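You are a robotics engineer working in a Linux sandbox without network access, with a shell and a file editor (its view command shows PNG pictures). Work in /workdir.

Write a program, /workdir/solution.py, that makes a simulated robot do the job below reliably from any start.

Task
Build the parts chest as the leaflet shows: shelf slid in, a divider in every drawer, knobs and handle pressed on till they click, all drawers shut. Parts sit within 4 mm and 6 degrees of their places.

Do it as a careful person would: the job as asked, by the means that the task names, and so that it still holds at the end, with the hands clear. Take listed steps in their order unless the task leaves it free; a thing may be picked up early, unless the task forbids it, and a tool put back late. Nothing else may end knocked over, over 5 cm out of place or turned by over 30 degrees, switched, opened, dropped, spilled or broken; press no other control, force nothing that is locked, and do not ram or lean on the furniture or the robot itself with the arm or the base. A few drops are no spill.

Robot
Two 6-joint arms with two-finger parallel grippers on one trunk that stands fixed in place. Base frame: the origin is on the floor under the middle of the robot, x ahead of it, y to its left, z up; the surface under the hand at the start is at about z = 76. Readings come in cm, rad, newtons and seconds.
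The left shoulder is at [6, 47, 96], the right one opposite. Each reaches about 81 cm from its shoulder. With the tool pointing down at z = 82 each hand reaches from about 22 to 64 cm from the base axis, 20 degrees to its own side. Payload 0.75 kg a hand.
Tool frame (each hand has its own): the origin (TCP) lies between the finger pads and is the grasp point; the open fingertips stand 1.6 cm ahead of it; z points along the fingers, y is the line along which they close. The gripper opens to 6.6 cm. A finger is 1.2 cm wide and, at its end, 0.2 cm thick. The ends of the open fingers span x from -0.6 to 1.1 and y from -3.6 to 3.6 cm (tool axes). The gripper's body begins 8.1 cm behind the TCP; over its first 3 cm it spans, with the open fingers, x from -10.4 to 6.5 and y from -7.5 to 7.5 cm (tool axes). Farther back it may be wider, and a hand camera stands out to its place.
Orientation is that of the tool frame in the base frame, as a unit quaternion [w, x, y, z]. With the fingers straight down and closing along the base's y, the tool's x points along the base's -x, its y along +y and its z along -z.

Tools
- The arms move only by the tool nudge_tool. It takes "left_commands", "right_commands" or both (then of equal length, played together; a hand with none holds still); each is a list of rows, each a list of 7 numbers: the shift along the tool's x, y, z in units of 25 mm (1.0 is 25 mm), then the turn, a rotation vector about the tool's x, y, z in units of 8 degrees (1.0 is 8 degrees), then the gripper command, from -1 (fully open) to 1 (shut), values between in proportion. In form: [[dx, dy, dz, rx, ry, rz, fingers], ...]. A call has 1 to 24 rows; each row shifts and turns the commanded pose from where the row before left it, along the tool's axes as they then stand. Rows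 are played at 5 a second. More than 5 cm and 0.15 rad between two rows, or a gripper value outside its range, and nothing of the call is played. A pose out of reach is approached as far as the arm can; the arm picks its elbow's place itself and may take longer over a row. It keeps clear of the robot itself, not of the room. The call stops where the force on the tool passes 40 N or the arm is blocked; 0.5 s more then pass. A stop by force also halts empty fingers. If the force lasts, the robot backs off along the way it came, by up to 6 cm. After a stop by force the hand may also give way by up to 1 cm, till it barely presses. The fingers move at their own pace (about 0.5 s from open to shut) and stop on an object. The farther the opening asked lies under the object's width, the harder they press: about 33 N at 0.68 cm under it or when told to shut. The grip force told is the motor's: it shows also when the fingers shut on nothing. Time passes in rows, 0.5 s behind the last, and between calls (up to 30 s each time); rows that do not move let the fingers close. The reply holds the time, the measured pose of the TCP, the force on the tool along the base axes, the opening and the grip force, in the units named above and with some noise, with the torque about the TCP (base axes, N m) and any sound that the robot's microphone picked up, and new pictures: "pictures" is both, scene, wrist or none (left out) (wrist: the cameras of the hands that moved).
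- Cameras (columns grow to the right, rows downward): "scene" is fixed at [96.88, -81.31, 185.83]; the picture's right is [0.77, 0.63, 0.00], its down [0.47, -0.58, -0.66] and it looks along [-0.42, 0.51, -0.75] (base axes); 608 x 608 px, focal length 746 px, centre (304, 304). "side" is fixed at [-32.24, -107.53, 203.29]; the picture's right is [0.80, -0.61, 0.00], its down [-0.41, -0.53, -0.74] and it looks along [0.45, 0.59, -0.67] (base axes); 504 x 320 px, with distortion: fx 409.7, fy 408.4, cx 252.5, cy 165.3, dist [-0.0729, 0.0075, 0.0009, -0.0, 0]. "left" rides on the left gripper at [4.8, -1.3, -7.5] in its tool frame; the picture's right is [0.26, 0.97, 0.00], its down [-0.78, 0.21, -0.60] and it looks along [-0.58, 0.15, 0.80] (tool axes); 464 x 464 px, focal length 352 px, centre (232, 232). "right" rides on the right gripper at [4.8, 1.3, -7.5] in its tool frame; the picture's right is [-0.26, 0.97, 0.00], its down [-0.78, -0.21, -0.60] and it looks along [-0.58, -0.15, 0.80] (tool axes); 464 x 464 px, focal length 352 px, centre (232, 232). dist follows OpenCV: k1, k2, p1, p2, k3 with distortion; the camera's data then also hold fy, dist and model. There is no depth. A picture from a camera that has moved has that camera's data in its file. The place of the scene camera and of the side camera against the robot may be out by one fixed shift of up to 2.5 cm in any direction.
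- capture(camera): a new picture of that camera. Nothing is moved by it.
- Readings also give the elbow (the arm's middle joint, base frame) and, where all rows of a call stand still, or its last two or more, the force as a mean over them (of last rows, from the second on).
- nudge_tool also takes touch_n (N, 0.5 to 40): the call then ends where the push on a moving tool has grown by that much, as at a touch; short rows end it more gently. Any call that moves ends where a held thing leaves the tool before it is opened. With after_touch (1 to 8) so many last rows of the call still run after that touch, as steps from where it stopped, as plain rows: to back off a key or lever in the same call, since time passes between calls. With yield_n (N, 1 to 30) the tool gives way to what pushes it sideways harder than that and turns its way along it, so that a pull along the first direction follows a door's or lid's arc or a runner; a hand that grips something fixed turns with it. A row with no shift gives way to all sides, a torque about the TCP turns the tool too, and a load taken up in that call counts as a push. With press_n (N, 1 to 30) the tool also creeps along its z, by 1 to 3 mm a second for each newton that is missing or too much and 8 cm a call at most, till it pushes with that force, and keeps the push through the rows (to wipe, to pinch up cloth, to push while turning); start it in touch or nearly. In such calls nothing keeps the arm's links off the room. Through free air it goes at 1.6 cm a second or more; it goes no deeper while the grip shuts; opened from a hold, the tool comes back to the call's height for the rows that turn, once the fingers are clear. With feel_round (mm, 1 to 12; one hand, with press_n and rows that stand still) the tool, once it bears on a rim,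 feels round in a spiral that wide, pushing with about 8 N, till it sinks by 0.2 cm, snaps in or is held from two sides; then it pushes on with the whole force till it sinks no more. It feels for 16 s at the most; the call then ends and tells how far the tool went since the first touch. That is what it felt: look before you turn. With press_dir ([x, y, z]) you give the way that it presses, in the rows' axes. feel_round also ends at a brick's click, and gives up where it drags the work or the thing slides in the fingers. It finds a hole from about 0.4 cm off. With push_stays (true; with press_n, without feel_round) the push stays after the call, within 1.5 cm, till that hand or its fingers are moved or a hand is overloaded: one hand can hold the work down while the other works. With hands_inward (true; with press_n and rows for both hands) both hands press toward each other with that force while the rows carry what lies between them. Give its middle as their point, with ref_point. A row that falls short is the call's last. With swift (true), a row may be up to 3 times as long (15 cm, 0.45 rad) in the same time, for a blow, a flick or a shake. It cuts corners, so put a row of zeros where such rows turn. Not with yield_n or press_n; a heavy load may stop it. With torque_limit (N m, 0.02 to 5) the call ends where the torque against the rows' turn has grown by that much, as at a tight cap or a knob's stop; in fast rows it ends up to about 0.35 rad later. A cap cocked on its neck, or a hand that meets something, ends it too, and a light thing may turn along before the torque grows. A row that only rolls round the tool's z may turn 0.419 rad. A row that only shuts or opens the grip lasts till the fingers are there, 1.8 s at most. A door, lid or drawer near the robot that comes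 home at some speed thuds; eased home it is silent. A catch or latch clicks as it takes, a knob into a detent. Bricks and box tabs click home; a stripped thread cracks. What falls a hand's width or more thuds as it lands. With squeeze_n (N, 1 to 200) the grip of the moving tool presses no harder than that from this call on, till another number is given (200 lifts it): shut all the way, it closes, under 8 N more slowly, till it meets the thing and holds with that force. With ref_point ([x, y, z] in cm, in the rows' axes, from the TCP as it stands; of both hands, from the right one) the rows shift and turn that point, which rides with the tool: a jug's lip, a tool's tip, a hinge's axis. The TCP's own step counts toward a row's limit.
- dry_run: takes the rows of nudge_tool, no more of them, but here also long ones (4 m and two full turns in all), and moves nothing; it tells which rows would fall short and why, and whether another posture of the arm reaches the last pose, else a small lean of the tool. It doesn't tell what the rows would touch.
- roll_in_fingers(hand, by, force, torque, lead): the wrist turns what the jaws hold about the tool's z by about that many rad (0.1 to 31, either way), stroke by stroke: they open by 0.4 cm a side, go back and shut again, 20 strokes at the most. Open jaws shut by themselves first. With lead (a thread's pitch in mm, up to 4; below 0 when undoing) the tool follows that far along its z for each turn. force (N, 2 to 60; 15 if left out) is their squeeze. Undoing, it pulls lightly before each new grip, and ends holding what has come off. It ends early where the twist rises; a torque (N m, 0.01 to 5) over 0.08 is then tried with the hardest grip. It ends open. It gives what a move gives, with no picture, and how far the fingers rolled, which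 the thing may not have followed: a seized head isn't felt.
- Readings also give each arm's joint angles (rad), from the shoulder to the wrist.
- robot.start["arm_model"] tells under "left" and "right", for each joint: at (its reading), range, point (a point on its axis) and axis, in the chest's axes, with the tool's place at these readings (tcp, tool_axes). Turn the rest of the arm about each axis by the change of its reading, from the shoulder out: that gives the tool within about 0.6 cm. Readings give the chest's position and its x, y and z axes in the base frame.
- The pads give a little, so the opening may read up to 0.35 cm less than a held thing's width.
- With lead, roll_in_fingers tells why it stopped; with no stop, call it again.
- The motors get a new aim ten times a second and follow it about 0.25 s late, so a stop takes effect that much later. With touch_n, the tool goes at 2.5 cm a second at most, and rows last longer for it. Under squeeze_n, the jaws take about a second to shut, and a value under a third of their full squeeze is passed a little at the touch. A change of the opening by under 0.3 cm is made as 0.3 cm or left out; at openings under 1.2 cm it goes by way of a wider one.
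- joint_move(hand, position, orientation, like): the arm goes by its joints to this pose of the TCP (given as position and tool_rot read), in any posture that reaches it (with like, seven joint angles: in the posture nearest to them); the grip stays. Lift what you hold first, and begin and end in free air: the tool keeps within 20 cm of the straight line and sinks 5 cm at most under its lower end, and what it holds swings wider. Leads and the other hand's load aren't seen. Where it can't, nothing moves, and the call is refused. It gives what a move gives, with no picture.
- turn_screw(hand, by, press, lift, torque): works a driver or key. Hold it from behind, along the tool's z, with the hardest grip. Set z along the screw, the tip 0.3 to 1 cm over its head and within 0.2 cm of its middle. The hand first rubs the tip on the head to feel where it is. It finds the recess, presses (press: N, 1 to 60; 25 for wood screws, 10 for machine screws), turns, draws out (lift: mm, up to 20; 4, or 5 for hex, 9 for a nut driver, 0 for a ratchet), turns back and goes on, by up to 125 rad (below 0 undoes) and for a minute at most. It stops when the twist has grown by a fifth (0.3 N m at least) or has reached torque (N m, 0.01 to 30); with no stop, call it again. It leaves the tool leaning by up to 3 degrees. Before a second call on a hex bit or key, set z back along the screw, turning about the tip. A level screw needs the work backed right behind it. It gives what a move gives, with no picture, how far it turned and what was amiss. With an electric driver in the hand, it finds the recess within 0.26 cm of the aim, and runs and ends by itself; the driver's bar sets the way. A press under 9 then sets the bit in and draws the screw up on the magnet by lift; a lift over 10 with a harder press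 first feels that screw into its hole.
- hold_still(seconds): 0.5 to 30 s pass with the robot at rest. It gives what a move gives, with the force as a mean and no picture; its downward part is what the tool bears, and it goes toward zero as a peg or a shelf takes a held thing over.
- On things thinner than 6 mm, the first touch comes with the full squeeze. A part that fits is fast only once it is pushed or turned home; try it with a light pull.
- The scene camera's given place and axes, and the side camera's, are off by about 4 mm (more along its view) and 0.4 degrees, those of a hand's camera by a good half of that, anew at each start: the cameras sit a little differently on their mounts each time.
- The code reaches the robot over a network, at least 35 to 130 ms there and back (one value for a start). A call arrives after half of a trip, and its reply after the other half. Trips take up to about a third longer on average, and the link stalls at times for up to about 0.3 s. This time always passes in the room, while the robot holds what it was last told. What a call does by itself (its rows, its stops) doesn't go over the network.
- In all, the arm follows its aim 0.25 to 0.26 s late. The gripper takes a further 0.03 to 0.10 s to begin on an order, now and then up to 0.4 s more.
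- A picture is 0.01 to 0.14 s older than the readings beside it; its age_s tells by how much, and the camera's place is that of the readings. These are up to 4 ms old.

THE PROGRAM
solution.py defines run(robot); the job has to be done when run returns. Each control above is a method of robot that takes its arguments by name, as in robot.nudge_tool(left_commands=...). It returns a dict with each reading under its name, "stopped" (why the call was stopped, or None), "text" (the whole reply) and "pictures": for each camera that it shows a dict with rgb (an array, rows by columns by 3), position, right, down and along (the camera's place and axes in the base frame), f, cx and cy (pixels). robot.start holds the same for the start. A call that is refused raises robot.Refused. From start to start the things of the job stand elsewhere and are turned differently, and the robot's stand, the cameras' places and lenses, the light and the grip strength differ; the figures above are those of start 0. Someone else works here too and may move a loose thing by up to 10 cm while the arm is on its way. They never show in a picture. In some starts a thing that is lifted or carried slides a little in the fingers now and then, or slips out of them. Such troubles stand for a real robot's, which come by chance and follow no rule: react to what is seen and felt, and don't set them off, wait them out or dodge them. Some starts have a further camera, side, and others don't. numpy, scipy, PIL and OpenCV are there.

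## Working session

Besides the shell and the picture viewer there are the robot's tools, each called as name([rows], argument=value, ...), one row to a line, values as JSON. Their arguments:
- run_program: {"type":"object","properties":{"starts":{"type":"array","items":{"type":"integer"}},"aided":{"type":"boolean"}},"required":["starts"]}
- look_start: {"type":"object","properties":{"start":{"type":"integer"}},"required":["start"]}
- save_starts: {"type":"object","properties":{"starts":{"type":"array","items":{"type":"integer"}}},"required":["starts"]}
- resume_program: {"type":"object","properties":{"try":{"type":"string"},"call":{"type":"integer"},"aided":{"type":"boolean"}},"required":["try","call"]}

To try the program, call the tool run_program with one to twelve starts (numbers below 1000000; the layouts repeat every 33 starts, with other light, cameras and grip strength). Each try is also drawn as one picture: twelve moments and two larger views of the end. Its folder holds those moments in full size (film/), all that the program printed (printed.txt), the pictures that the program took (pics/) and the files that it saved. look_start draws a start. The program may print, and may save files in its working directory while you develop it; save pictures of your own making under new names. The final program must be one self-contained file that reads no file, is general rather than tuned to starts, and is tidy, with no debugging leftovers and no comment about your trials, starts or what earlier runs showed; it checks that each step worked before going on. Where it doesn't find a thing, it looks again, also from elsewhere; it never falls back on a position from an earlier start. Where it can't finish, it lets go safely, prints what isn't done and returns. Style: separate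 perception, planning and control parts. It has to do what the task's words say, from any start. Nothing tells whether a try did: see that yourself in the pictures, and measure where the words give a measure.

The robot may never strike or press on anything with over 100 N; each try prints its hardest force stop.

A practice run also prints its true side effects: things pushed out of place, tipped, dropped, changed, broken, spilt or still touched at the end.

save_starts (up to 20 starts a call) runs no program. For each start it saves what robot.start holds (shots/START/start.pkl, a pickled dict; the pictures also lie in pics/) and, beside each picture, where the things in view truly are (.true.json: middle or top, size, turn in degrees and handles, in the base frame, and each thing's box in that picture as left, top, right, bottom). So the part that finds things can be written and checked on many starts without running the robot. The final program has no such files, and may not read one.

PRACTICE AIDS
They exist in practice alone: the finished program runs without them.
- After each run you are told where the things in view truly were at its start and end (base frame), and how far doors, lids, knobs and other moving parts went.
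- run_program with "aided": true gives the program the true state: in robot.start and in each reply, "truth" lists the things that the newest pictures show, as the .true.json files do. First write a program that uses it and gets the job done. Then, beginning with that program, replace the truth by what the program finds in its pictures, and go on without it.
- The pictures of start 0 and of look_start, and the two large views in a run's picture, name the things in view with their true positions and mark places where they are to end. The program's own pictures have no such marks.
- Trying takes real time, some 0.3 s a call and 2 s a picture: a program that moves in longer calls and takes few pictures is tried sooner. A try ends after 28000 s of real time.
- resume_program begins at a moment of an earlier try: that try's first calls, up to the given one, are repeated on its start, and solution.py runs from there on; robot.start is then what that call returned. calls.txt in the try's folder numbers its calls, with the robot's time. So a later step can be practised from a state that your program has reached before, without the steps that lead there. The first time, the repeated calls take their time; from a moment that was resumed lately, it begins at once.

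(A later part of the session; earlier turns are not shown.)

```bash
cd /workdir/dev; cat src/00* src/10* src/20* src/25*
```

```text
"""Builds the parts chest: shelf, six dividers, six knobs, six drawers and the handle, in this order."""

import collections
import contextlib
import copy
import functools
import itertools
import math

import cv2
import numpy as np

cv2.setNumThreads(1)


class Failure(Exception):
    """A step did not work."""
# ---------------------------------------------------------------------------
# Geometry: poses are 4 x 4 matrices, lengths are in cm, angles in rad
# ---------------------------------------------------------------------------

X, Y, Z = np.eye(3)
DEG = math.pi / 180
TABLE_Z = 76.0


def rotation(vector):
    return cv2.Rodrigues(np.asarray(vector, float))[0]


def rotation_vector(matrix):
    axis = 0.5 * np.array([matrix[2, 1] - matrix[1, 2], matrix[0, 2] - matrix[2, 0],
                           matrix[1, 0] - matrix[0, 1]])
    sine, cosine = np.linalg.norm(axis), 0.5 * (np.trace(matrix) - 1)
    if cosine < -0.99:
        return cv2.Rodrigues(np.ascontiguousarray(matrix))[0].ravel()
    return axis * (math.atan2(sine, cosine) / sine if sine > 1e-9 else 1.0)


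def quaternion_matrix(q):
    w, x, y, z = np.asarray(q, float) / np.linalg.norm(q)
    return np.array([[1 - 2 * (y * y + z * z), 2 * (x * y - w * z), 2 * (x * z + w * y)],
                     [2 * (x * y + w * z), 1 - 2 * (x * x + z * z), 2 * (y * z - w * x)],
                     [2 * (x * z - w * y), 2 * (y * z + w * x), 1 - 2 * (x * x + y * y)]])


def rot_x(angle):
    c, s = math.cos(angle), math.sin(angle)
    return np.array([[1.0, 0, 0], [0, c, -s], [0, s, c]])


def rot_y(angle):
    c, s = math.cos(angle), math.sin(angle)
    return np.array([[c, 0, s], [0, 1.0, 0], [-s, 0, c]])


def rot_z(angle):
    c, s = math.cos(angle), math.sin(angle)
    return np.array([[c, -s, 0], [s, c, 0], [0, 0, 1.0]])


def pose(position=(0, 0, 0), axes=None):
    result = np.eye(4)
    result[:3, 3] = position
    if axes is not None:
        result[:3, :3] = axes
    return result


def flat_pose(x, y, yaw, z=TABLE_Z):
    return pose((x, y, z), rot_z(yaw))


def inverse(frame):
    return pose(-frame[:3, :3].T @ frame[:3, 3], frame[:3, :3].T)


def apply(frame, points):
    return np.asarray(points, float) @ frame[:3, :3].T + frame[:3, 3]


def apply_each(frames, points):
    """The points as each of many frames places them."""
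    return (frames[:, :3, :3] @ points.T + frames[:, :3, 3:]).transpose(0, 2, 1)


def shifted(frames, offset):
    result = np.array(frames)
    result[..., :3, 3] += offset
    return result


def turned(frame, angle=math.pi):
    return frame @ pose(axes=rot_z(angle))


def distance(first, second):
    return float(np.linalg.norm(first[:3, 3] - second[:3, 3]))


def nudged(frame, twist):
    """The frame shifted and turned about its own origin, both along the outer axes."""
    return pose(frame[:3, 3] + twist[:3], rotation(twist[3:]) @ frame[:3, :3])


def difference(start, end):
    """The twist for which nudged(start, twist) is end."""
    return np.r_[end[:3, 3] - start[:3, 3], rotation_vector(end[:3, :3] @ start[:3, :3].T)]


def along_bench(start, end):
    """The start moved to the end as far as sliding and turning on a level does that."""
    return nudged(start, difference(start, end) * (1, 1, 0, 0, 0, 1))


def ramp(values, start, end):
    return np.clip((values - start) / (end - start), 0, 1)


def unit(vector):
    return np.asarray(vector, float) / np.linalg.norm(vector)


def cross(a, b):
    return np.stack([a[..., 1] * b[..., 2] - a[..., 2] * b[..., 1],
                     a[..., 2] * b[..., 0] - a[..., 0] * b[..., 2],
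                     a[..., 0] * b[..., 1] - a[..., 1] * b[..., 0]], -1)


def tool_axes(yaw=0.0, pitch=0.0, lean=0.0):
    """Fingers down, the camera looking toward yaw; pitch swings them that way, lean to its left."""
    return rot_z(yaw) @ rot_x(lean) @ rot_y(-pitch) @ np.diag([-1.0, 1.0, -1.0])
# ---------------------------------------------------------------------------
# Kinematics
# ---------------------------------------------------------------------------

SIDES = ("left", "right")
UPPER_ARM = np.array([5.955, 0.0, 30.0])
FOREARM = 30.0
HAND_LENGTH = 19.98
JOINT_LOW = np.array([-3.0, -1.75, 0.36, -2.98, -1.78, -2.98])
JOINT_HIGH = np.array([3.0, 1.19, 3.0, 2.98, 2.14, 2.98])

# Sections of a finger from its tip back: z, least and most x, inner and outer y beyond half the opening
FINGER = np.array([(1.6, -0.1, 0.88, 0.0, 0.12), (-3.3, -1.85, 1.9, 0.5, 2.3), (-4.0, -2.15, 2.6, 0.55, 2.6),
                   (-4.7, -2.5, 2.9, 0.6, 2.8), (-5.7, -2.9, 2.8, 0.6, 2.8), (-7.7, -2.2, 2.2, 0.6, 2.8)])
FINGERTIP = np.array([0.4, 0.0, 1.58])
# Centres of the balls that cover the gripper's rail, cameras, motor and wrist
BALL_RADIUS = 1.5
BALLS = np.array([(x, y, -9.1) for x in (-2.4, 0.8) for y in np.linspace(-6.3, 6.3, 6)]
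                 + [(x, side * y, z) for side in (1, -1) for x, y, z in (
                     (5.3, 1.5, -8.7), (3.2, 1.5, -9.5), (-5.5, 1.8, -10.9), (-8.0, 1.8, -10.9), (-10.6, 1.8, -10.9),
                     (-10.6, 1.8, -13.0), (-2.7, 1.8, -15.5), (0.7, 1.8, -12.5), (0.7, 1.8, -15.5),
                     (-2.3, 2.3, -20.0), (2.3, 2.3, -20.0))])


@functools.lru_cache
def finger_points(opening):
    """Points along the fingers' outer edges."""
    depths = np.array([1.6, 0.7, -0.4, -1.7, -3.3, -4.7, -6.2])
    low, high, _, outer = (np.interp(-depths, -FINGER[:, 0], column) for column in FINGER.T[1:])
    return np.vstack([np.c_[x, side * (opening / 2 + outer), depths] for x in (low, high) for side in (1, -1)])


def finger_corners(section, opening, side):
    z, low, high, inner, outer = section
    return np.array([(x, side * (opening / 2 + y), z) for x in (low, high) for y in (inner, outer)])


class Arm:
    """One arm's chain, what calibration finds about it, and how often each grip has failed with it."""

    def __init__(self, side, start):
        self.side = side
        self.sign = 1.0 if side == "left" else -1.0
        shoulder = np.array(start["arm_model"][side]["point"][1], float)
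        self.shoulder = np.round(shoulder + start["chest position"], 1)
        self.joint_signs = np.array([-self.sign, 1, 1, -self.sign, 1, -self.sign])
        along = unit([-0.577, 0.1527 * self.sign, 0.8024])
        right = unit(np.cross(along, Z) * self.sign) * self.sign
        self.nominal_mount = pose((4.77, -1.26 * self.sign, -7.505),
                                  np.c_[right, np.cross(along, right), along])
        self.set_calibration(np.zeros(12))
        self.bench_colour = np.ones(3)
        self.setbacks = collections.Counter()

    def set_calibration(self, values):
        self.calibration = np.array(values, float)
        self.offsets = self.calibration[:6]
        self.mount = nudged(self.nominal_mount, self.calibration[6:])

    def chain(self, q):
        """The tool's pose, the joints' axes and a point on each axis."""
        base = rot_z(q[0])
        elbow = self.shoulder + base @ rot_y(q[1]) @ UPPER_ARM
        forearm = base @ rot_y(q[1] + q[2])
        wrist = elbow + forearm[:, 2] * FOREARM
        rolled = forearm @ rot_z(q[3])
        hand = rolled @ rot_y(q[4])
        axes = np.array([Z, base[:, 1], base[:, 1], forearm[:, 2], rolled[:, 1], hand[:, 2]])
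        points = np.array([self.shoulder, self.shoulder, elbow, wrist, wrist, wrist])
        return pose(wrist + hand[:, 2] * HAND_LENGTH, hand @ rot_z(q[5])), axes, points

    def forward(self, q):
        return self.chain(q)[0]

    def jacobian(self, q, point=None):
        tool, axes, points = self.chain(q)
        point = tool[:3, 3] if point is None else point
        return np.vstack([cross(axes, point - points).T, axes.T])

    def solve(self, tools):
        """Joint angles, with the wrist bent downward, for any array of poses; NaN where out of reach."""
        wrist = tools[..., :3, 3] - HAND_LENGTH * tools[..., :3, 2] - self.shoulder
        radius, height = np.hypot(wrist[..., 0], wrist[..., 1]), wrist[..., 2]
        upper, crank = math.hypot(UPPER_ARM[0], UPPER_ARM[2]), math.atan2(UPPER_ARM[0], UPPER_ARM[2])
        cosine = (radius ** 2 + height ** 2 - upper ** 2 - FOREARM ** 2) / (2 * upper * FOREARM)
        bend = np.arccos(np.where(np.abs(cosine) <= 1, cosine, np.nan))
        swing = np.arctan2(wrist[..., 1], wrist[..., 0])
        slope = np.arctan2(radius, height) - np.arctan2(FOREARM * np.sin(bend), upper + FOREARM * cosine) + bend
        outward = np.cos(swing)[..., None] * tools[..., 0, :3] + np.sin(swing)[..., None] * tools[..., 1, :3]
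        across = np.cos(swing)[..., None] * tools[..., 1, :3] - np.sin(swing)[..., None] * tools[..., 0, :3]
        along = np.sin(slope)[..., None] * outward + np.cos(slope)[..., None] * tools[..., 2, :3]
        below = np.cos(slope) * outward[..., 2] - np.sin(slope) * tools[..., 2, 2]
        return np.stack([swing, slope - bend - crank, bend + crank, np.arctan2(across[..., 2], below),
                         np.arccos(np.clip(along[..., 2], -1, 1)), np.arctan2(along[..., 1], -along[..., 0])], -1)

    def room(self, q):
        """How far the joint that is nearest to a limit is from it."""
        motors = q - self.offsets
        return np.nan_to_num(np.minimum(motors - JOINT_LOW, JOINT_HIGH - motors).min(-1), nan=-1)

    def strain(self, tools):
        """How awkward poses are: 0 when easy, some units near the limits and infinite beyond them."""
        q = self.solve(tools)
        room = self.room(q)
        awkward = (3 * ramp(room, 0.45, 0.08) + 6 * ramp(q[..., 2], 0.7, 0.44) + 3 * ramp(q[..., 4], 0.6, 0.2) ** 2
                   + 2 * ramp(np.abs(q[..., 3]), 1.0, 2.0))
        return np.where((room > 0.08) & (q[..., 4] > 0.2) & (np.abs(q[..., 3]) < 2.0), awkward, np.inf)

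    def within_reach(self, tool, radius=59.2):
        """The pose, drawn level toward the shoulder if it is too far from it."""
        wrist = tool[:3, 3] - HAND_LENGTH * tool[:3, 2] - self.shoulder
        excess = math.hypot(wrist[0], wrist[1]) - math.sqrt(max(radius ** 2 - wrist[2] ** 2, 0))
        return shifted(tool, -max(excess, 0) * unit(wrist * (1, 1, 0)))

    def motor_angles(self, reply):
        """The joint readings, sharpened with the finer readings of the tool and the elbow."""
        q = np.array(reply[self.side + "_joint angles"], float)[[0, 1, 3, 4, 5, 6]] * self.joint_signs
        tool, axes, points = self.chain(q)
        told = pose(reply[self.side + "_position"], quaternion_matrix(reply[self.side + "_tool_rot"]))
        elbow = np.zeros((3, 6))
        elbow[:, :2] = cross(axes[:2], points[2] - points[:2]).T
        rows = np.vstack([self.jacobian(q), elbow, np.eye(6)])
        misses = np.r_[difference(tool, told), reply[self.side + "_elbow"] - points[2], np.zeros(6)]
        weights = 1 / np.repeat([0.01, 0.001, 0.02, 0.0006, 0.0006], 3)
        return q + np.linalg.lstsq(rows * weights[:, None], misses * weights, rcond=None)[0]
# ---------------------------------------------------------------------------
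# The parts' shapes. A part's x runs from its front to its back, its z upward.
# ---------------------------------------------------------------------------


class Shape:
    """Solid boxes, and the edges that show in pictures, cut into short pieces.

    An edge is (start, end, radius); one with a radius is the axis of a rod whose outline shows.
    A lump is a cloud of points on a round body whose outline shows.
    """

    def __init__(self, name, boxes, edges, piece=1.0, opaque=True, lumps=()):
        self.name, self.opaque, self.lumps = name, opaque, list(lumps)
        bounds = np.sort(np.array(boxes, float).reshape(-1, 3, 2), axis=2)
        self.centres, self.halves = bounds.mean(2), np.diff(bounds, axis=2)[..., 0] / 2
        self.low, self.high = bounds[..., 0].min(0, initial=0), bounds[..., 1].max(0, initial=0)
        self.middle = (self.low + self.high) / 2
        pieces = []
        for start, end, radius in edges:
            start, end = np.array(start, float), np.array(end, float)
            count = max(1, round(np.linalg.norm(end - start) / piece))
            pieces += [np.r_[start + (end - start) * (index + 0.5) / count, (end - start) / count, side]
                       for index in range(count) for side in {radius, -radius}]
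        pieces = np.reshape(pieces, (-1, 7))
        self.points, self.spans, self.radii = pieces[:, :3], pieces[:, 3:6], pieces[:, 6]

    def underside(self):
        """Points on the bottom and round the top of the box that holds the shape."""
        xs, ys = (np.linspace(low, high, int((high - low) / 1.6) + 2) for low, high in zip(self.low, self.high[:2]))
        return np.array([(x, y, self.low[2]) for x in xs for y in ys]
                        + [(x, y, self.high[2]) for x in xs[[0, -1]] for y in ys[[0, -1]]])

    def joined(self, other, offset, marked=True):
        """This shape with another set square into it, whose edges count only if it is marked."""
        whole = copy.copy(self)
        if other.opaque:
            whole.centres = np.vstack([self.centres, other.centres + offset])
            whole.halves = np.vstack([self.halves, other.halves])
        if marked:
            whole.points = np.vstack([self.points, other.points + offset])
            whole.spans, whole.radii = np.vstack([self.spans, other.spans]), np.r_[self.radii, other.radii]
            whole.lumps = self.lumps + [lump + offset for lump in other.lumps]
        return whole


def strokes(*points, radius=0.0):
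    return [(start, end, radius) for start, end in zip(points, points[1:])]


def loop(*points):
    return strokes(*points, points[0])


def level_loop(x0, x1, half_width, z):
    return loop((x0, -half_width, z), (x1, -half_width, z), (x1, half_width, z), (x0, half_width, z))


def circle(centre, radius, u, v, count=10):
    reach = radius * (1 + 3.3 / count ** 2)
    return loop(*[centre + reach * (math.cos(angle) * u + math.sin(angle) * v)
                  for angle in np.arange(count) * 2 * math.pi / count])


def lathed(*profile):
    return np.array([(x, radius * math.cos(angle), radius * math.sin(angle))
                     for x, radius in profile for angle in np.arange(0, 360, 15) * DEG])


def both_sides(edges):
    flip = np.array([1, -1, 1])
    return edges + [(start * flip, end * flip, radius) for start, end, radius in edges]


def block_edges(half_depth, half_width, height):
    return (level_loop(-half_depth, half_depth, half_width, height)
            + level_loop(-half_depth, half_depth, half_width, 0)
            + both_sides([((x, half_width, 0), (x, half_width, height), 0.0)
                          for x in (-half_depth, half_depth)]))


def paired(x0, x1, y0, y1, z0, z1):
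    return [(x0, x1, y0, y1, z0, z1), (x0, x1, -y0, -y1, z0, z1)]


def block(name, half_depth, half_width, height):
    return Shape(name, [(-half_depth, half_depth, -half_width, half_width, 0, height)],
                 block_edges(half_depth, half_width, height))


CASE_FRONT, CASE_FLOOR, CASE_LEDGE, CASE_TOP, SOCKET_TOP = -4.45, 1.35, 5.48, 9.85, 10.7
BAY_PITCH, SOCKET_Y = 5.58, 4.0
SHELF_PLATE, RIB_Y, RIB_TOP = 0.12, 2.79, 1.5
SILL_EDGES = ([edge for z in (1.23, CASE_FLOOR) for edge in strokes((-4.45, -8.35, z), (-4.45, 8.35, z))]
              + both_sides([((-4.33, y, CASE_FLOOR), (-4.33, y, 2.73), 0.0) for y in (2.73, 2.85)]))
CASE = Shape(
    "case",
    [(-4.45, 4.45, -8.5, 8.5, 0, CASE_FLOOR), (-4.45, 4.45, -8.5, 8.5, 9.72, CASE_TOP),
     (4.3, 4.45, -8.5, 8.5, 0, CASE_TOP), *paired(-4.45, 4.45, 8.35, 8.5, 0, CASE_TOP),
     *paired(-0.55, 0.55, 3.45, 4.55, CASE_TOP, SOCKET_TOP)],
    block_edges(4.45, 8.5, CASE_TOP) + SILL_EDGES + strokes((-4.45, -8.35, 9.72), (-4.45, 8.35, 9.72))
    + both_sides(circle((0, SOCKET_Y, SOCKET_TOP), 0.7, X, Y, 8) + circle((0, SOCKET_Y, SOCKET_TOP), 0.35, X, Y, 6)
                 + strokes((0, SOCKET_Y, 10.0), (0, SOCKET_Y, 10.65), radius=0.7)),
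    piece=1.4)

SHELF = Shape(
    "shelf",
    [(-4.2, 4.2, -8.2, 8.2, 0, SHELF_PLATE), *paired(-4.2, 4.2, 2.72, 2.84, 0, RIB_TOP)],
    both_sides(strokes((-4.2, 0, SHELF_PLATE), (-4.2, 7.95, SHELF_PLATE), (-3.6, 8.2, SHELF_PLATE),
                       (3.6, 8.2, SHELF_PLATE), (4.2, 7.95, SHELF_PLATE), (4.2, 0, SHELF_PLATE))
               + strokes((-4.2, 2.72, SHELF_PLATE), (-4.2, 2.72, RIB_TOP), (4.2, 2.72, RIB_TOP),
                         (4.2, 2.72, SHELF_PLATE))
               + strokes((-4.2, 0, 0), (-4.2, 7.95, 0)) + strokes((4.2, 0, 0), (4.2, 7.95, 0))
               + strokes((-4.2, 2.84, SHELF_PLATE), (-4.2, 2.84, RIB_TOP), (4.2, 2.84, RIB_TOP),
                         (4.2, 2.84, SHELF_PLATE))),
    piece=1.3)

DRAWER_END, DRAWER_SIDE, DRAWER_TOP, DRAWER_WALL = 4.16, 2.52, 3.6, 0.12
GROOVE = np.array([0.3, 0.0, DRAWER_WALL])
HOLE = np.array([-DRAWER_END, 0.0, 1.8])
DRAWER = Shape(
    "drawer",
    [(-4.16, 4.16, -2.52, 2.52, 0, 0.12), (-4.16, -4.04, -2.6, 2.6, 0, 3.6), (4.04, 4.16, -2.52, 2.52, 0, 3.6),
     *paired(-4.16, 4.16, 2.4, 2.52, 0, 3.6)],
    [edge for x, y in ((-DRAWER_END, 2.6), (DRAWER_END, DRAWER_SIDE))
     for edge in loop((x, -y, 0), (x, y, 0), (x, y, DRAWER_TOP), (x, -y, DRAWER_TOP))]
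    + both_sides([((-4.04, DRAWER_SIDE, z), (DRAWER_END, DRAWER_SIDE, z), 0.0) for z in (0, DRAWER_TOP)])
    + level_loop(-4.04, 4.04, 2.4, DRAWER_TOP) + circle(HOLE, 0.38, Y, Z, 8))

DIVIDER_TOP = 3.2
DIVIDER = Shape(
    "divider",
    [(-0.08, 0.08, -2.35, 2.35, 0, DIVIDER_TOP)],
    [edge for x in (-0.08, 0.08) for edge in loop((x, -2.35, 0), (x, 2.35, 0), (x, 2.35, 3.2), (x, -2.35, 3.2))],
    piece=0.8)

KNOB_RADIUS, KNOB_LENGTH, PIN_LENGTH = 0.8, 1.6, 0.8
KNOB = Shape(
    "knob", [(-KNOB_LENGTH, 0, -0.8, 0.8, -0.8, 0.8), (0, PIN_LENGTH, -0.3, 0.3, -0.3, 0.3)], [], opaque=False,
    lumps=[lathed((-1.6, 0.66), (-1.53, 0.76), (-1.4, 0.81), (-1.0, 0.82), (-0.55, 0.81), (0, 0.68)),
           lathed((0, 0.31), (0.3, 0.31), (0.6, 0.31), (0.8, 0.18))])

WIRE_RADIUS, COLLAR_RADIUS, BAR_Z, HANDLE_PIN = 0.46, 0.61, 2.55, 0.7
HANDLE = Shape(
    "handle",
    [(-0.46, 0.46, -4.3, 4.3, 2.1, 3.0), *paired(-0.5, 0.5, 3.5, 4.5, 0, 2.6),
     *paired(-0.28, 0.28, 3.72, 4.28, -HANDLE_PIN, 0)],
    both_sides(strokes((0, 0, BAR_Z), (0, 2.8, BAR_Z), (0, 3.4, 2.39), (0, 3.84, 1.95), (0, 4, 1.35), (0, 4, 0.4),
                       radius=WIRE_RADIUS)
               + strokes((0, 4, 0.3), (0, 4, 0), radius=COLLAR_RADIUS)
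               + strokes((0, 4, -0.05), (0, 4, -0.5), radius=0.28)),
    piece=0.7, opaque=False)
HANDLE_LYING, HANDLE_STANDING = pose((BAR_Z, 0, 0.62), rot_y(-93.5 * DEG)), pose(Z * HANDLE_PIN)

CASE_MARKS = Shape(
    "floor and ribs", [],
    SILL_EDGES + both_sides(strokes((-4.3, RIB_Y, 2.73), (3.0, RIB_Y, 2.73))
                            + strokes((-4.3, 8.35, CASE_FLOOR), (3.0, 8.35, CASE_FLOOR))), opaque=False)
DRAWER_MARKS = Shape(
    "hole and groove", [],
    circle(HOLE, 0.38, Y, Z, 10)
    + both_sides([((x, y, 0.6), (x, y, 3.2), 0.0) for x, y in ((0.44, 2.05), (0.72, 2.05), (0.72, 2.4))]),
    opaque=False)

RACK = block("rack", 3.2, 10.1, 1.6)
SLOTS = [pose((0, y, 0.8), rot_z(math.pi / 2)) for y in 3.2 * np.arange(-2.5, 3)]
LONG_STRIP = block("long strip", 2.0, 11.75, 1.2)
SHORT_STRIP = block("short strip", 2.0, 5.5, 1.2)
REST = Shape("rest", [*paired(-4.0, 4.0, 4.3, 5.8, 0, 1.6), (-1.2, 1.2, -4.3, 4.3, 0, 0.8)],
             both_sides(loop((-4, 4.3, 1.6), (4, 4.3, 1.6), (4, 5.8, 1.6), (-4, 5.8, 1.6))))
LEAFLET_LEAN = 22 * DEG
LEAFLET = Shape("leaflet", [(0, 8, -21, 21, -1, 30.6)],
                loop((0, -21, 0.4), (0, 21, 0.4), (0, 21, 30.6), (0, -21, 30.6)), piece=2.5, opaque=False)


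@functools.lru_cache
def hand_shape(opening):
    """A hand as it hides things from the other hand's camera."""
    depths = np.array([1.6, 0.6, -0.6, -2.0, -3.6, -7.7])
    low, high, inner, outer = (np.interp(-depths, -FINGER[:, 0], column) for column in FINGER.T[1:])
    fingers = [box for k in range(1, len(depths)) for box in paired(
        low[k] - 0.1, high[k] + 0.1, opening / 2 + inner[k - 1], opening / 2 + outer[k] + 0.1, depths[k], depths[k - 1])]
    return Shape("hand", fingers + [(-3.9, 2.3, -7.7, 7.7, -10.4, -7.6), (2, 6.7, -3, 3, -10, -7.2),
                                    (-12, -3, -3.2, 3.2, -14.3, -9.5), (-4.1, 3, -3.2, 3.2, -23, -10)], [])
```

```bash
cd /workdir/dev; cat src/30* src/40*
```

```text
# ---------------------------------------------------------------------------
# Perception: pictures and self-calibration
# ---------------------------------------------------------------------------


STUFFS = ("bench", "steel", "wood", "red", "green")


class View:
    """One picture of a hand's camera; its place and colours follow that arm's calibration."""

    def __init__(self, picture, arm, motors, opening):
        self.rgb = picture["rgb"]
        self.focal = picture["f"]
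        self.centre = np.array([picture["cx"], picture["cy"]]) - 0.5
        self.arm, self.motors, self.opening = arm, motors, opening
        self.update()

    def update(self):
        self.tool = self.arm.forward(self.motors + self.arm.offsets)
        self.camera = self.tool @ self.arm.mount

    def tones(self):
        """Lightness, warmth and greenness on a log scale, in which a change counts alike in light and shade."""
        balanced = cv2.transform(self.rgb.astype(np.float32), np.c_[np.diag(1 / self.arm.bench_colour), [16] * 3])
        logs = cv2.log(cv2.GaussianBlur(balanced, (0, 0), 0.7))
        return cv2.transform(logs, np.array([[1 / 3, 1 / 3, 1 / 3], [1.5, 0, -1.5], [-1, 2, -1]]))

    def stuffs(self):
        """For each stuff, how much each pixel looks like it, from 0 to 255."""
        light, warm, green = cv2.split(cv2.blur(self.tones, (3, 3)))
        leafy = ramp(green, 0.09, 0.17) * ramp(warm, 0.1, -0.05)
        layers = (ramp(np.abs(warm), 0.17, 0.1) * ramp(np.abs(green), 0.07, 0.04) * ramp(light, 3.7, 4.1),
                  ramp(warm, -0.1, -0.3) * (1 - leafy), ramp(warm, 0.2, 0.4) * ramp(green, -0.12, -0.02),
                  ramp(green, -0.15, -0.35), leafy)
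        return {name: (255 * layer).astype(np.uint8) for name, layer in zip(STUFFS, layers)}

    def clear(self):
        """The pixels that the hand's own fingers leave free."""
        mask = np.ones(self.rgb.shape[:2], np.uint8)
        for side, index in itertools.product((1, -1), range(len(FINGER) - 1)):
            corners = np.vstack([finger_corners(FINGER[index + k], self.opening, side) for k in (0, 1)])
            pixels, depths = self.project(apply(self.tool, corners))
            hull = cv2.convexHull(np.clip(pixels[depths > 0.2], -9000, 9000).astype(np.int32))
            cv2.fillConvexPoly(mask, hull, 0)
        return cv2.erode(mask, np.ones((9, 9), np.uint8), borderValue=0)

    def sample(self, image, points):
        cells = np.clip(self.project(points)[0] + 0.5, 0, np.array(image.shape[1::-1]) - 1).astype(int)
        return image[cells[..., 1], cells[..., 0]]

    def frames(self, points):
        pixels, depths = self.project(points)
        return (depths > 1) & np.all((pixels > 4) & (pixels < np.array(self.rgb.shape[1::-1]) - 5), axis=-1)

    def shows(self, points):
        return self.frames(points) & (self.sample(self.clear, points) > 0)

    def shows_in_hand(self, points):
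        """Which points lie between the fingers with neither finger before them."""
        local, eye = apply(inverse(self.tool), points), self.arm.mount[:3, 3]
        x, y, z = (local + np.linspace(0.01, 0.6, 25)[:, None, None] * (eye - local)).T
        low, high, inner, _ = (np.interp(-z, -FINGER[:, 0], column) for column in FINGER.T[1:])
        blocked = (z < 1.7) & (x > low - 0.1) & (x < high + 0.1) & (np.abs(y) > self.opening / 2 + inner - 0.02)
        between = (np.abs(local[:, 1]) < self.opening / 2 + 0.3) & (np.abs(local[:, 2]) < 5)
        return self.frames(points) & between & ~blocked.any(1)

    def project(self, points):
        """Pixels and depths of points in the base frame."""
        local = (np.asarray(points, float) - self.camera[:3, 3]) @ self.camera[:3, :3]
        depth = local[..., 2]
        return local[..., :2] / np.maximum(depth, 1e-3)[..., None] * self.focal + self.centre, depth

    def rays(self, pixels):
        flat = (np.asarray(pixels, float) - self.centre) / self.focal
        return flat @ self.camera[:3, :2].T + self.camera[:3, 2]

    def on_level(self, pixels, z):
        rays = self.rays(pixels)
        return self.camera[:3, 3] + rays * ((z - self.camera[2, 3]) / np.minimum(rays[..., 2:], -1e-3))

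    def level_homography(self, corner, cell, z):
        """From the cells of a level grid (columns along x, rows along y) to pixels."""
        lens = np.array([[self.focal, 0, self.centre[0]], [0, self.focal, self.centre[1]], [0, 0, 1]])
        origin = np.array([corner[0], corner[1], z]) - self.camera[:3, 3]
        return lens @ self.camera[:3, :3].T @ np.c_[X * cell, Y * cell, origin]


def warp(image, homography, size):
    return cv2.warpPerspective(image, homography, size, flags=cv2.INTER_LINEAR | cv2.WARP_INVERSE_MAP)


def bench_colour(views):
    """The bench's colour in one camera's pictures: the commonest among the bright pixels."""
    pixels = np.vstack([view.rgb[::6, ::6][view.clear[::6, ::6] > 0] for view in views]).astype(float)
    logs = np.log(pixels[(pixels.mean(1) > 90) & (pixels.max(1) < 250)] + 1)
    logs -= logs.mean(1, keepdims=True)
    colour = np.median(logs, axis=0)
    for _ in range(5):
        colour = logs[np.linalg.norm(logs - colour, axis=1) < 0.05].mean(0)
    return np.exp(colour)


def bench_features(view, cell=0.1, size=520):
    """Pixels, places and descriptors of the specks on the bench, found in a view from straight above."""
    middle = view.on_level(view.centre, TABLE_Z)[:2]
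    corner = middle - cell * size / 2
    corner[0] = max(corner[0], 35.0)
    homography = view.level_homography(corner, cell, TABLE_Z)
    grey = cv2.cvtColor(view.rgb, cv2.COLOR_RGB2GRAY)
    top = warp(grey, homography, (size, size))
    mask = cv2.erode((top > 0.4 * np.percentile(grey, 80)).astype(np.uint8), np.ones((9, 9), np.uint8))
    keys, descriptors = cv2.SIFT_create(900, contrastThreshold=0.008).detectAndCompute(top, mask)
    if descriptors is None:
        return np.zeros((0, 2)), np.zeros((0, 2)), np.zeros((0, 128), np.float32)
    cells = np.array([key.pt for key in keys]) - 0.25
    places = corner + cells * cell
    near = np.linalg.norm(places - view.camera[:2, 3], axis=1) < 1.7 * (view.camera[2, 3] - TABLE_Z)
    return cv2.perspectiveTransform(cells[None], homography)[0][near], places[near], descriptors[near]


def match_features(first, second, reach=7.0):
    """Indices of the features that two views share on one plane."""
    (_, places_a, a), (_, places_b, b) = first, second
    if min(len(a), len(b)) < 12:
        return None
    keep_a = np.flatnonzero(np.all((places_a > places_b.min(0) - 3) & (places_a < places_b.max(0) + 3), 1))
    keep_b = np.flatnonzero(np.all((places_b > places_a.min(0) - 3) & (places_b < places_a.max(0) + 3), 1))
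    if min(len(keep_a), len(keep_b)) < 30:
        return None
    pairs = np.array([(keep_a[best.queryIdx], keep_b[best.trainIdx])
                      for best, other in cv2.BFMatcher().knnMatch(a[keep_a], b[keep_b], 2)
                      if best.distance < 0.8 * other.distance], int).reshape(-1, 2)
    pairs = pairs[np.linalg.norm(places_a[pairs[:, 0]] - places_b[pairs[:, 1]], axis=1) < reach]
    if len(pairs) < 10:
        return None
    _, agree = cv2.findHomography(places_a[pairs[:, 0]], places_b[pairs[:, 1]], cv2.RANSAC, 0.2)
    return pairs[agree.ravel() > 0] if agree is not None and agree.sum() >= 10 else None


def bench_point_slopes(view, pixels):
    """Where pixels meet the bench, how that moves with the arm's calibration, and how far off it is."""
    eye = view.camera[:3, 3]
    points = view.on_level(pixels, TABLE_Z)
    rays = points - eye
    twists = np.zeros((6, 12))
    twists[:, :6] = view.arm.jacobian(view.motors + view.arm.offsets, eye)
    twists[:3, 6:9] = twists[3:, 9:] = view.tool[:3, :3]
    moves = twists[:3].T + cross(twists[3:].T[None], rays[:, None])
    slopes = moves[..., :2] - moves[..., 2:] * (rays[:, :2] / rays[:, 2:])[:, None]
    return points[:, :2], slopes.transpose(0, 2, 1), np.sum(rays ** 2, 1) / -rays[:, 2]


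def calibrate(arms, views):
    """Finds both arms' joint offsets and camera mounts so that their views of the bench agree.

    Returns the typical disagreement that is left, in cm, and the number of agreeing points.
    """
    features = [bench_features(view) for view in views]
    links = []
    for i, j in itertools.combinations(range(len(views)), 2):
        pairs = match_features(features[i], features[j])
        if pairs is not None:
            links.append((i, j, features[i][0][pairs[:, 0]], features[j][0][pairs[:, 1]]))
    if not links:
        return math.inf, 0
    spread = np.tile(np.r_[np.array([1.5, 0.6, 0.8, 3, 3, 4]) * DEG, [0.25] * 3, [0.2 * DEG] * 3], 2)
    values = np.concatenate([arms[side].calibration for side in SIDES])
    for step in range(16):
        normal, pull, gaps = np.diag(spread ** -2.0), -values / spread ** 2, []
        for i, j, pixels_i, pixels_j in links:
            rows, miss, distance = np.zeros((len(pixels_i), 2, 24)), 0.0, 0.0
            for view, pixels, sign in ((views[i], pixels_i, 1), (views[j], pixels_j, -1)):
                points, slopes, far = bench_point_slopes(view, pixels)
                first = 12 * SIDES.index(view.arm.side)
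                rows[:, :, first:first + 12] += sign * slopes
                miss, distance = miss + sign * points, distance + far
            gap = np.linalg.norm(miss, axis=1)
            noise = max(0.001, 0.04 * 0.6 ** step) * distance
            weights = np.repeat(1 / (noise ** 2 + gap ** 2) / (1 + len(gap) / 25), 2)
            rows = rows.reshape(-1, 24)
            normal += rows.T @ (rows * weights[:, None])
            pull -= rows.T @ (weights * miss.ravel())
            gaps.append(gap)
        values = values + np.linalg.solve(normal, pull)
        for index, side in enumerate(SIDES):
            arms[side].set_calibration(values[12 * index:12 * index + 12])
        for view in views:
            view.update()
    gaps = np.concatenate(gaps)
    return float(np.median(gaps)), int(np.sum(gaps < 0.15))
# ---------------------------------------------------------------------------
# Perception: fitting a shape's edges to pictures
# ---------------------------------------------------------------------------

PROFILE = np.arange(-40, 41)
RANDOM = np.random.default_rng(0)
BEARINGS = [*np.eye(3), *-np.eye(3), *map(unit, itertools.product((-1, 1), repeat=3))]


class Solids:
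    """The boxes of several placed shapes, for rays and distances."""

    def __init__(self, placed):
        placed = list(placed)
        self.centres = np.reshape([point for shape, frame in placed for point in apply(frame, shape.centres)], (-1, 3))
        self.halves = np.reshape([half for shape, _ in placed for half in shape.halves], (-1, 3))
        self.axes = np.reshape([frame[:3, :3] for shape, frame in placed for _ in shape.halves], (-1, 3, 3))

    def local(self, points, chosen=slice(None)):
        return (points[None] - self.centres[chosen, None]) @ self.axes[chosen]

    def hide(self, eye, points, slack=0.04):
        """Which points lie behind a box as seen from the eye."""
        start = self.local(eye[None])
        ways = self.local(points) - start + 1e-9
        halves = np.maximum(self.halves - slack, 0.02)[:, None]
        first, second = (-halves - start) / ways, (halves - start) / ways
        enter, leave = np.minimum(first, second).max(2), np.maximum(first, second).min(2)
        return np.any((enter < leave) & (enter < 0.995) & (leave > 0), axis=0)


def lump_outlines(lumps, view):
    """Places and spans of the outlines of round bodies; the nearer ones hide the farther."""
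    points, spans, hulls = [], [], []
    for lump in sorted(lumps, key=lambda cloud: np.linalg.norm(cloud.mean(0) - view.camera[:3, 3])):
        pixels = view.project(lump)[0].astype(np.float32)
        order = cv2.convexHull(pixels, returnPoints=False).ravel()
        for first, second in zip(order, np.roll(order, 1)):
            middle = tuple(map(float, (pixels[first] + pixels[second]) / 2))
            if all(cv2.pointPolygonTest(hull, middle, True) < -1 for hull in hulls):
                points.append((lump[first] + lump[second]) / 2)
                spans.append(lump[second] - lump[first])
        hulls.append(pixels[order])
    return np.array(points), np.array(spans)


def seen_pieces(shape, frame, view, solids):
    """Places and spans of the pieces of a shape's edges that a picture can show."""
    eye = view.camera[:3, 3]
    points, spans = apply(frame, shape.points), shape.spans @ frame[:3, :3].T
    across = cross(spans, points - eye)
    points = points + across * (shape.radii / (np.linalg.norm(across, axis=1) + 1e-9))[:, None]
    if shape.lumps:
        outline = lump_outlines([apply(frame, lump) for lump in shape.lumps], view)
        points, spans = np.vstack([points, outline[0]]), np.vstack([spans, outline[1]])
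    seen = view.shows(points) | view.shows_in_hand(points)
    seen[seen] = ~solids.hide(eye, points[seen])
    return points[seen], spans[seen]


def edge_profiles(shape, frame, views, others, ways):
    """For each piece of edge: how edge-like the picture is across it, and how the ways of moving shift it.

    Shifts are in steps of the profile, which are a pixel or less apart for small ways.
    """
    solids = Solids(list(others) + [(shape, frame)] * shape.opaque)
    strengths, slopes, steps = [np.zeros((0, len(PROFILE)))], [np.zeros((0, len(ways)))], [np.zeros(0)]
    for view in views:
        points, spans = seen_pieces(shape, frame, view, solids)
        pixels = view.project(points)[0]
        along = view.project(points + spans / 2)[0] - view.project(points - spans / 2)[0]
        lengths = np.linalg.norm(along, axis=1)
        long = lengths > 1.5
        if not long.any():
            continue
        points, pixels, along = points[long], pixels[long], along[long]
        normals = along[:, ::-1] * (1, -1) / lengths[long, None]
        moves = ways[:, None, :3] + cross(ways[:, None, 3:], (points - frame[:3, 3])[None])
        slope = 100 * np.sum((view.project(points + moves / 100)[0] - pixels) * normals, axis=2).T
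        step = np.maximum(0.4, np.linalg.norm(slope, axis=1) * 2.5 / PROFILE[-1])
        samples = (pixels[:, None, None] + (normals * step[:, None])[:, None, None] * PROFILE[:, None]
                   + along[:, None, None] * np.linspace(-0.4, 0.4, 5)[:, None, None]).astype(np.float32)
        samples = samples.reshape(-1, len(PROFILE), 2)
        tones = cv2.remap(view.tones, samples, None, cv2.INTER_LINEAR, borderMode=cv2.BORDER_REPLICATE)
        change = np.gradient(tones.reshape(len(points), 5, -1, 3).mean(1), axis=1)
        contrast = np.linalg.norm(change, axis=2) / np.minimum(step, 1.0)[:, None]
        clear = cv2.remap(view.clear, samples, None, cv2.INTER_NEAREST).reshape(len(points), 5, -1).min(1)
        clear[~view.shows(points)] = 1
        strengths.append(np.where(clear > 0, contrast / (contrast + 0.06), 0.3))
        slopes.append(slope / step[:, None])
        steps.append(step)
    return np.vstack(strengths).astype(np.float32), np.vstack(slopes), np.concatenate(steps)


def sample_profiles(strengths, shifts):
    """Each profile's strength at a number of shifts."""
    rows = np.broadcast_to(np.arange(len(strengths), dtype=np.float32)[:, None], shifts.shape)
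    return cv2.remap(strengths, (shifts + PROFILE[-1]).astype(np.float32), np.ascontiguousarray(rows),
                     cv2.INTER_LINEAR, borderMode=cv2.BORDER_REPLICATE)


def best_move(strengths, slopes, count):
    """The mix of the ways of moving that lays the pieces on the strongest edges, by an annealed search."""
    size = slopes.shape[1]
    curvature = slopes.T @ slopes / len(slopes)
    guesses = np.vstack([np.zeros(size), RANDOM.normal(size=(3 * count, size))])
    for blur in (4.0, 2.8, 2.0, 1.4, 1.0, 0.7, 0.4, 0.2, 0.1):
        smooth = cv2.GaussianBlur(strengths, (0, 1), max(blur / 2, 0.5))
        scores = sample_profiles(smooth, slopes @ guesses.T).sum(0) - 0.15 * np.sum(guesses ** 2, axis=1)
        best = guesses[np.argsort(-scores)[:count // 16]]
        stride = np.linalg.cholesky(np.linalg.inv(curvature * size / blur ** 2 + np.eye(size) * 16 / blur))
        guesses = np.vstack([best, np.repeat(best, 15, axis=0) + RANDOM.normal(size=(15 * len(best), size)) @ stride.T])
    return best.mean(0)


def fit_edges(shape, frame, views, ways, others=(), rounds=(1.0, 0.25), count=320):
    """Lays a shape onto its edges in the pictures.

    ways are the twists, one standard deviation long, by which it may be off. Returns the pose,
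    the share of the visible pieces that found an edge, and the number of those pieces.
    """
    ways = np.array(ways, float)
    for scale in rounds:
        strengths, slopes, _ = edge_profiles(shape, frame, views, others, ways * scale)
        if len(slopes) < 6:
            return frame, 0.0, 0
        frame = nudged(frame, best_move(strengths, slopes, count) @ ways * scale)
    return (frame, *edge_support(shape, frame, views, others))


def found_edges(strengths):
    """For each profile, how clearly it has an edge in its middle, from 0 to 1."""
    here = strengths[:, PROFILE[-1] - 2:PROFILE[-1] + 3].max(1)
    return np.clip((here - np.median(strengths, axis=1)) / 0.25, 0, 1)


def edge_support(shape, frame, views, others=()):
    strengths = edge_profiles(shape, frame, views, others, np.zeros((1, 6)))[0]
    return (float(found_edges(strengths).mean()), len(strengths)) if len(strengths) else (0.0, 0)


def fit_widely(shape, frame, views, ways, others=()):
    """Like fit_edges, but a poor fit is tried again from farther off."""
    fit = fit_edges(shape, frame, views, ways, others)
    if fit[1] >= 0.86 or fit[2] < 12:
        return fit
    _, spreads, axes = np.linalg.svd(np.array(ways)[:, :3])
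    wider = [fit_edges(shape, shifted(frame, 3.5 * spreads * bearing @ axes), views, ways, others) for bearing in BEARINGS]
    wider.append(fit_edges(shape, frame, views, ways, others, (2.2, 0.6, 0.2), 640))
    return max((wide for wide in wider if wide[1] > fit[1] + 0.08 and wide[2] > 0.6 * fit[2]),
               key=lambda wide: wide[1], default=fit)


def fit_together(sightings):
    """The one mix of ways that best explains several sightings (shape, frame, view, others, ways).

    Each sighting tells how the same ways show in it. Also returns the support and the count of each.
    """
    measured, qualities = [], []
    for shape, frame, view, others, ways in sightings:
        fitted, support, count = fit_widely(shape, frame, [view], np.linalg.qr(ways, mode="r"), others)
        log("  sighting", shape.name, view.arm.side, dd(frame, fitted), round(support, 2), count)
        shot("s", view, [(shape, fitted)])
        qualities.append((support, count))
        if support > 0.5:
            strengths, slopes, steps = edge_profiles(shape, fitted, [view], others, np.eye(6) / 1000)
            rows = slopes * (1000 / 1.5 * steps * found_edges(strengths))[:, None]
            measured.append((rows @ ways.T, rows @ difference(frame, fitted)))
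    mix, trust = np.zeros(len(sightings[0][4])), np.ones(len(measured))
    for _ in range(6):
        mix = np.linalg.solve(np.eye(len(mix)) + sum(t * rows.T @ rows for t, (rows, _) in zip(trust, measured)),
                              0 * mix + sum(t * rows.T @ seen for t, (rows, seen) in zip(trust, measured)))
        trust = [1 / (1 + np.sum((rows @ mix - seen) ** 2) / 10) for rows, seen in measured]
    log("  trust", np.round(trust, 2), round(mix @ mix, 1))
    return mix, qualities


def ways_about(ways, start, end):
    """Twists about one frame's origin, told about another's."""
    ways = np.array(ways, float)
    return np.c_[ways[:, :3] + cross(ways[:, 3:], end[:3, 3] - start[:3, 3]), ways[:, 3:]]


def free_ways(shift, turn):
    return np.diag([shift] * 3 + [turn] * 3)


def level_ways(shift, turn):
    return [np.r_[X * shift, 0, 0, 0], np.r_[Y * shift, 0, 0, 0], np.r_[0, 0, 0, Z * turn]]


def tilting_ways(lift, tilt):
    return [np.r_[Z * lift, 0, 0, 0], np.r_[0, 0, 0, X * tilt], np.r_[0, 0, 0, Y * tilt]]


def held_ways(tool, frame, slide, swivel, wobble=1.0 * DEG):
    """A thing between the pads may slide along them and swivel on them, but hardly move otherwise."""
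    x, y, z = tool[:3, :3].T
    lever = frame[:3, 3] - apply(tool, Z * 0.8)
    return ([np.r_[shift, 0, 0, 0] for shift in (x * slide, y * 0.04, z * slide)]
            + [np.r_[cross(turn, lever), turn] for turn in (x * wobble, y * swivel, z * wobble)])
```

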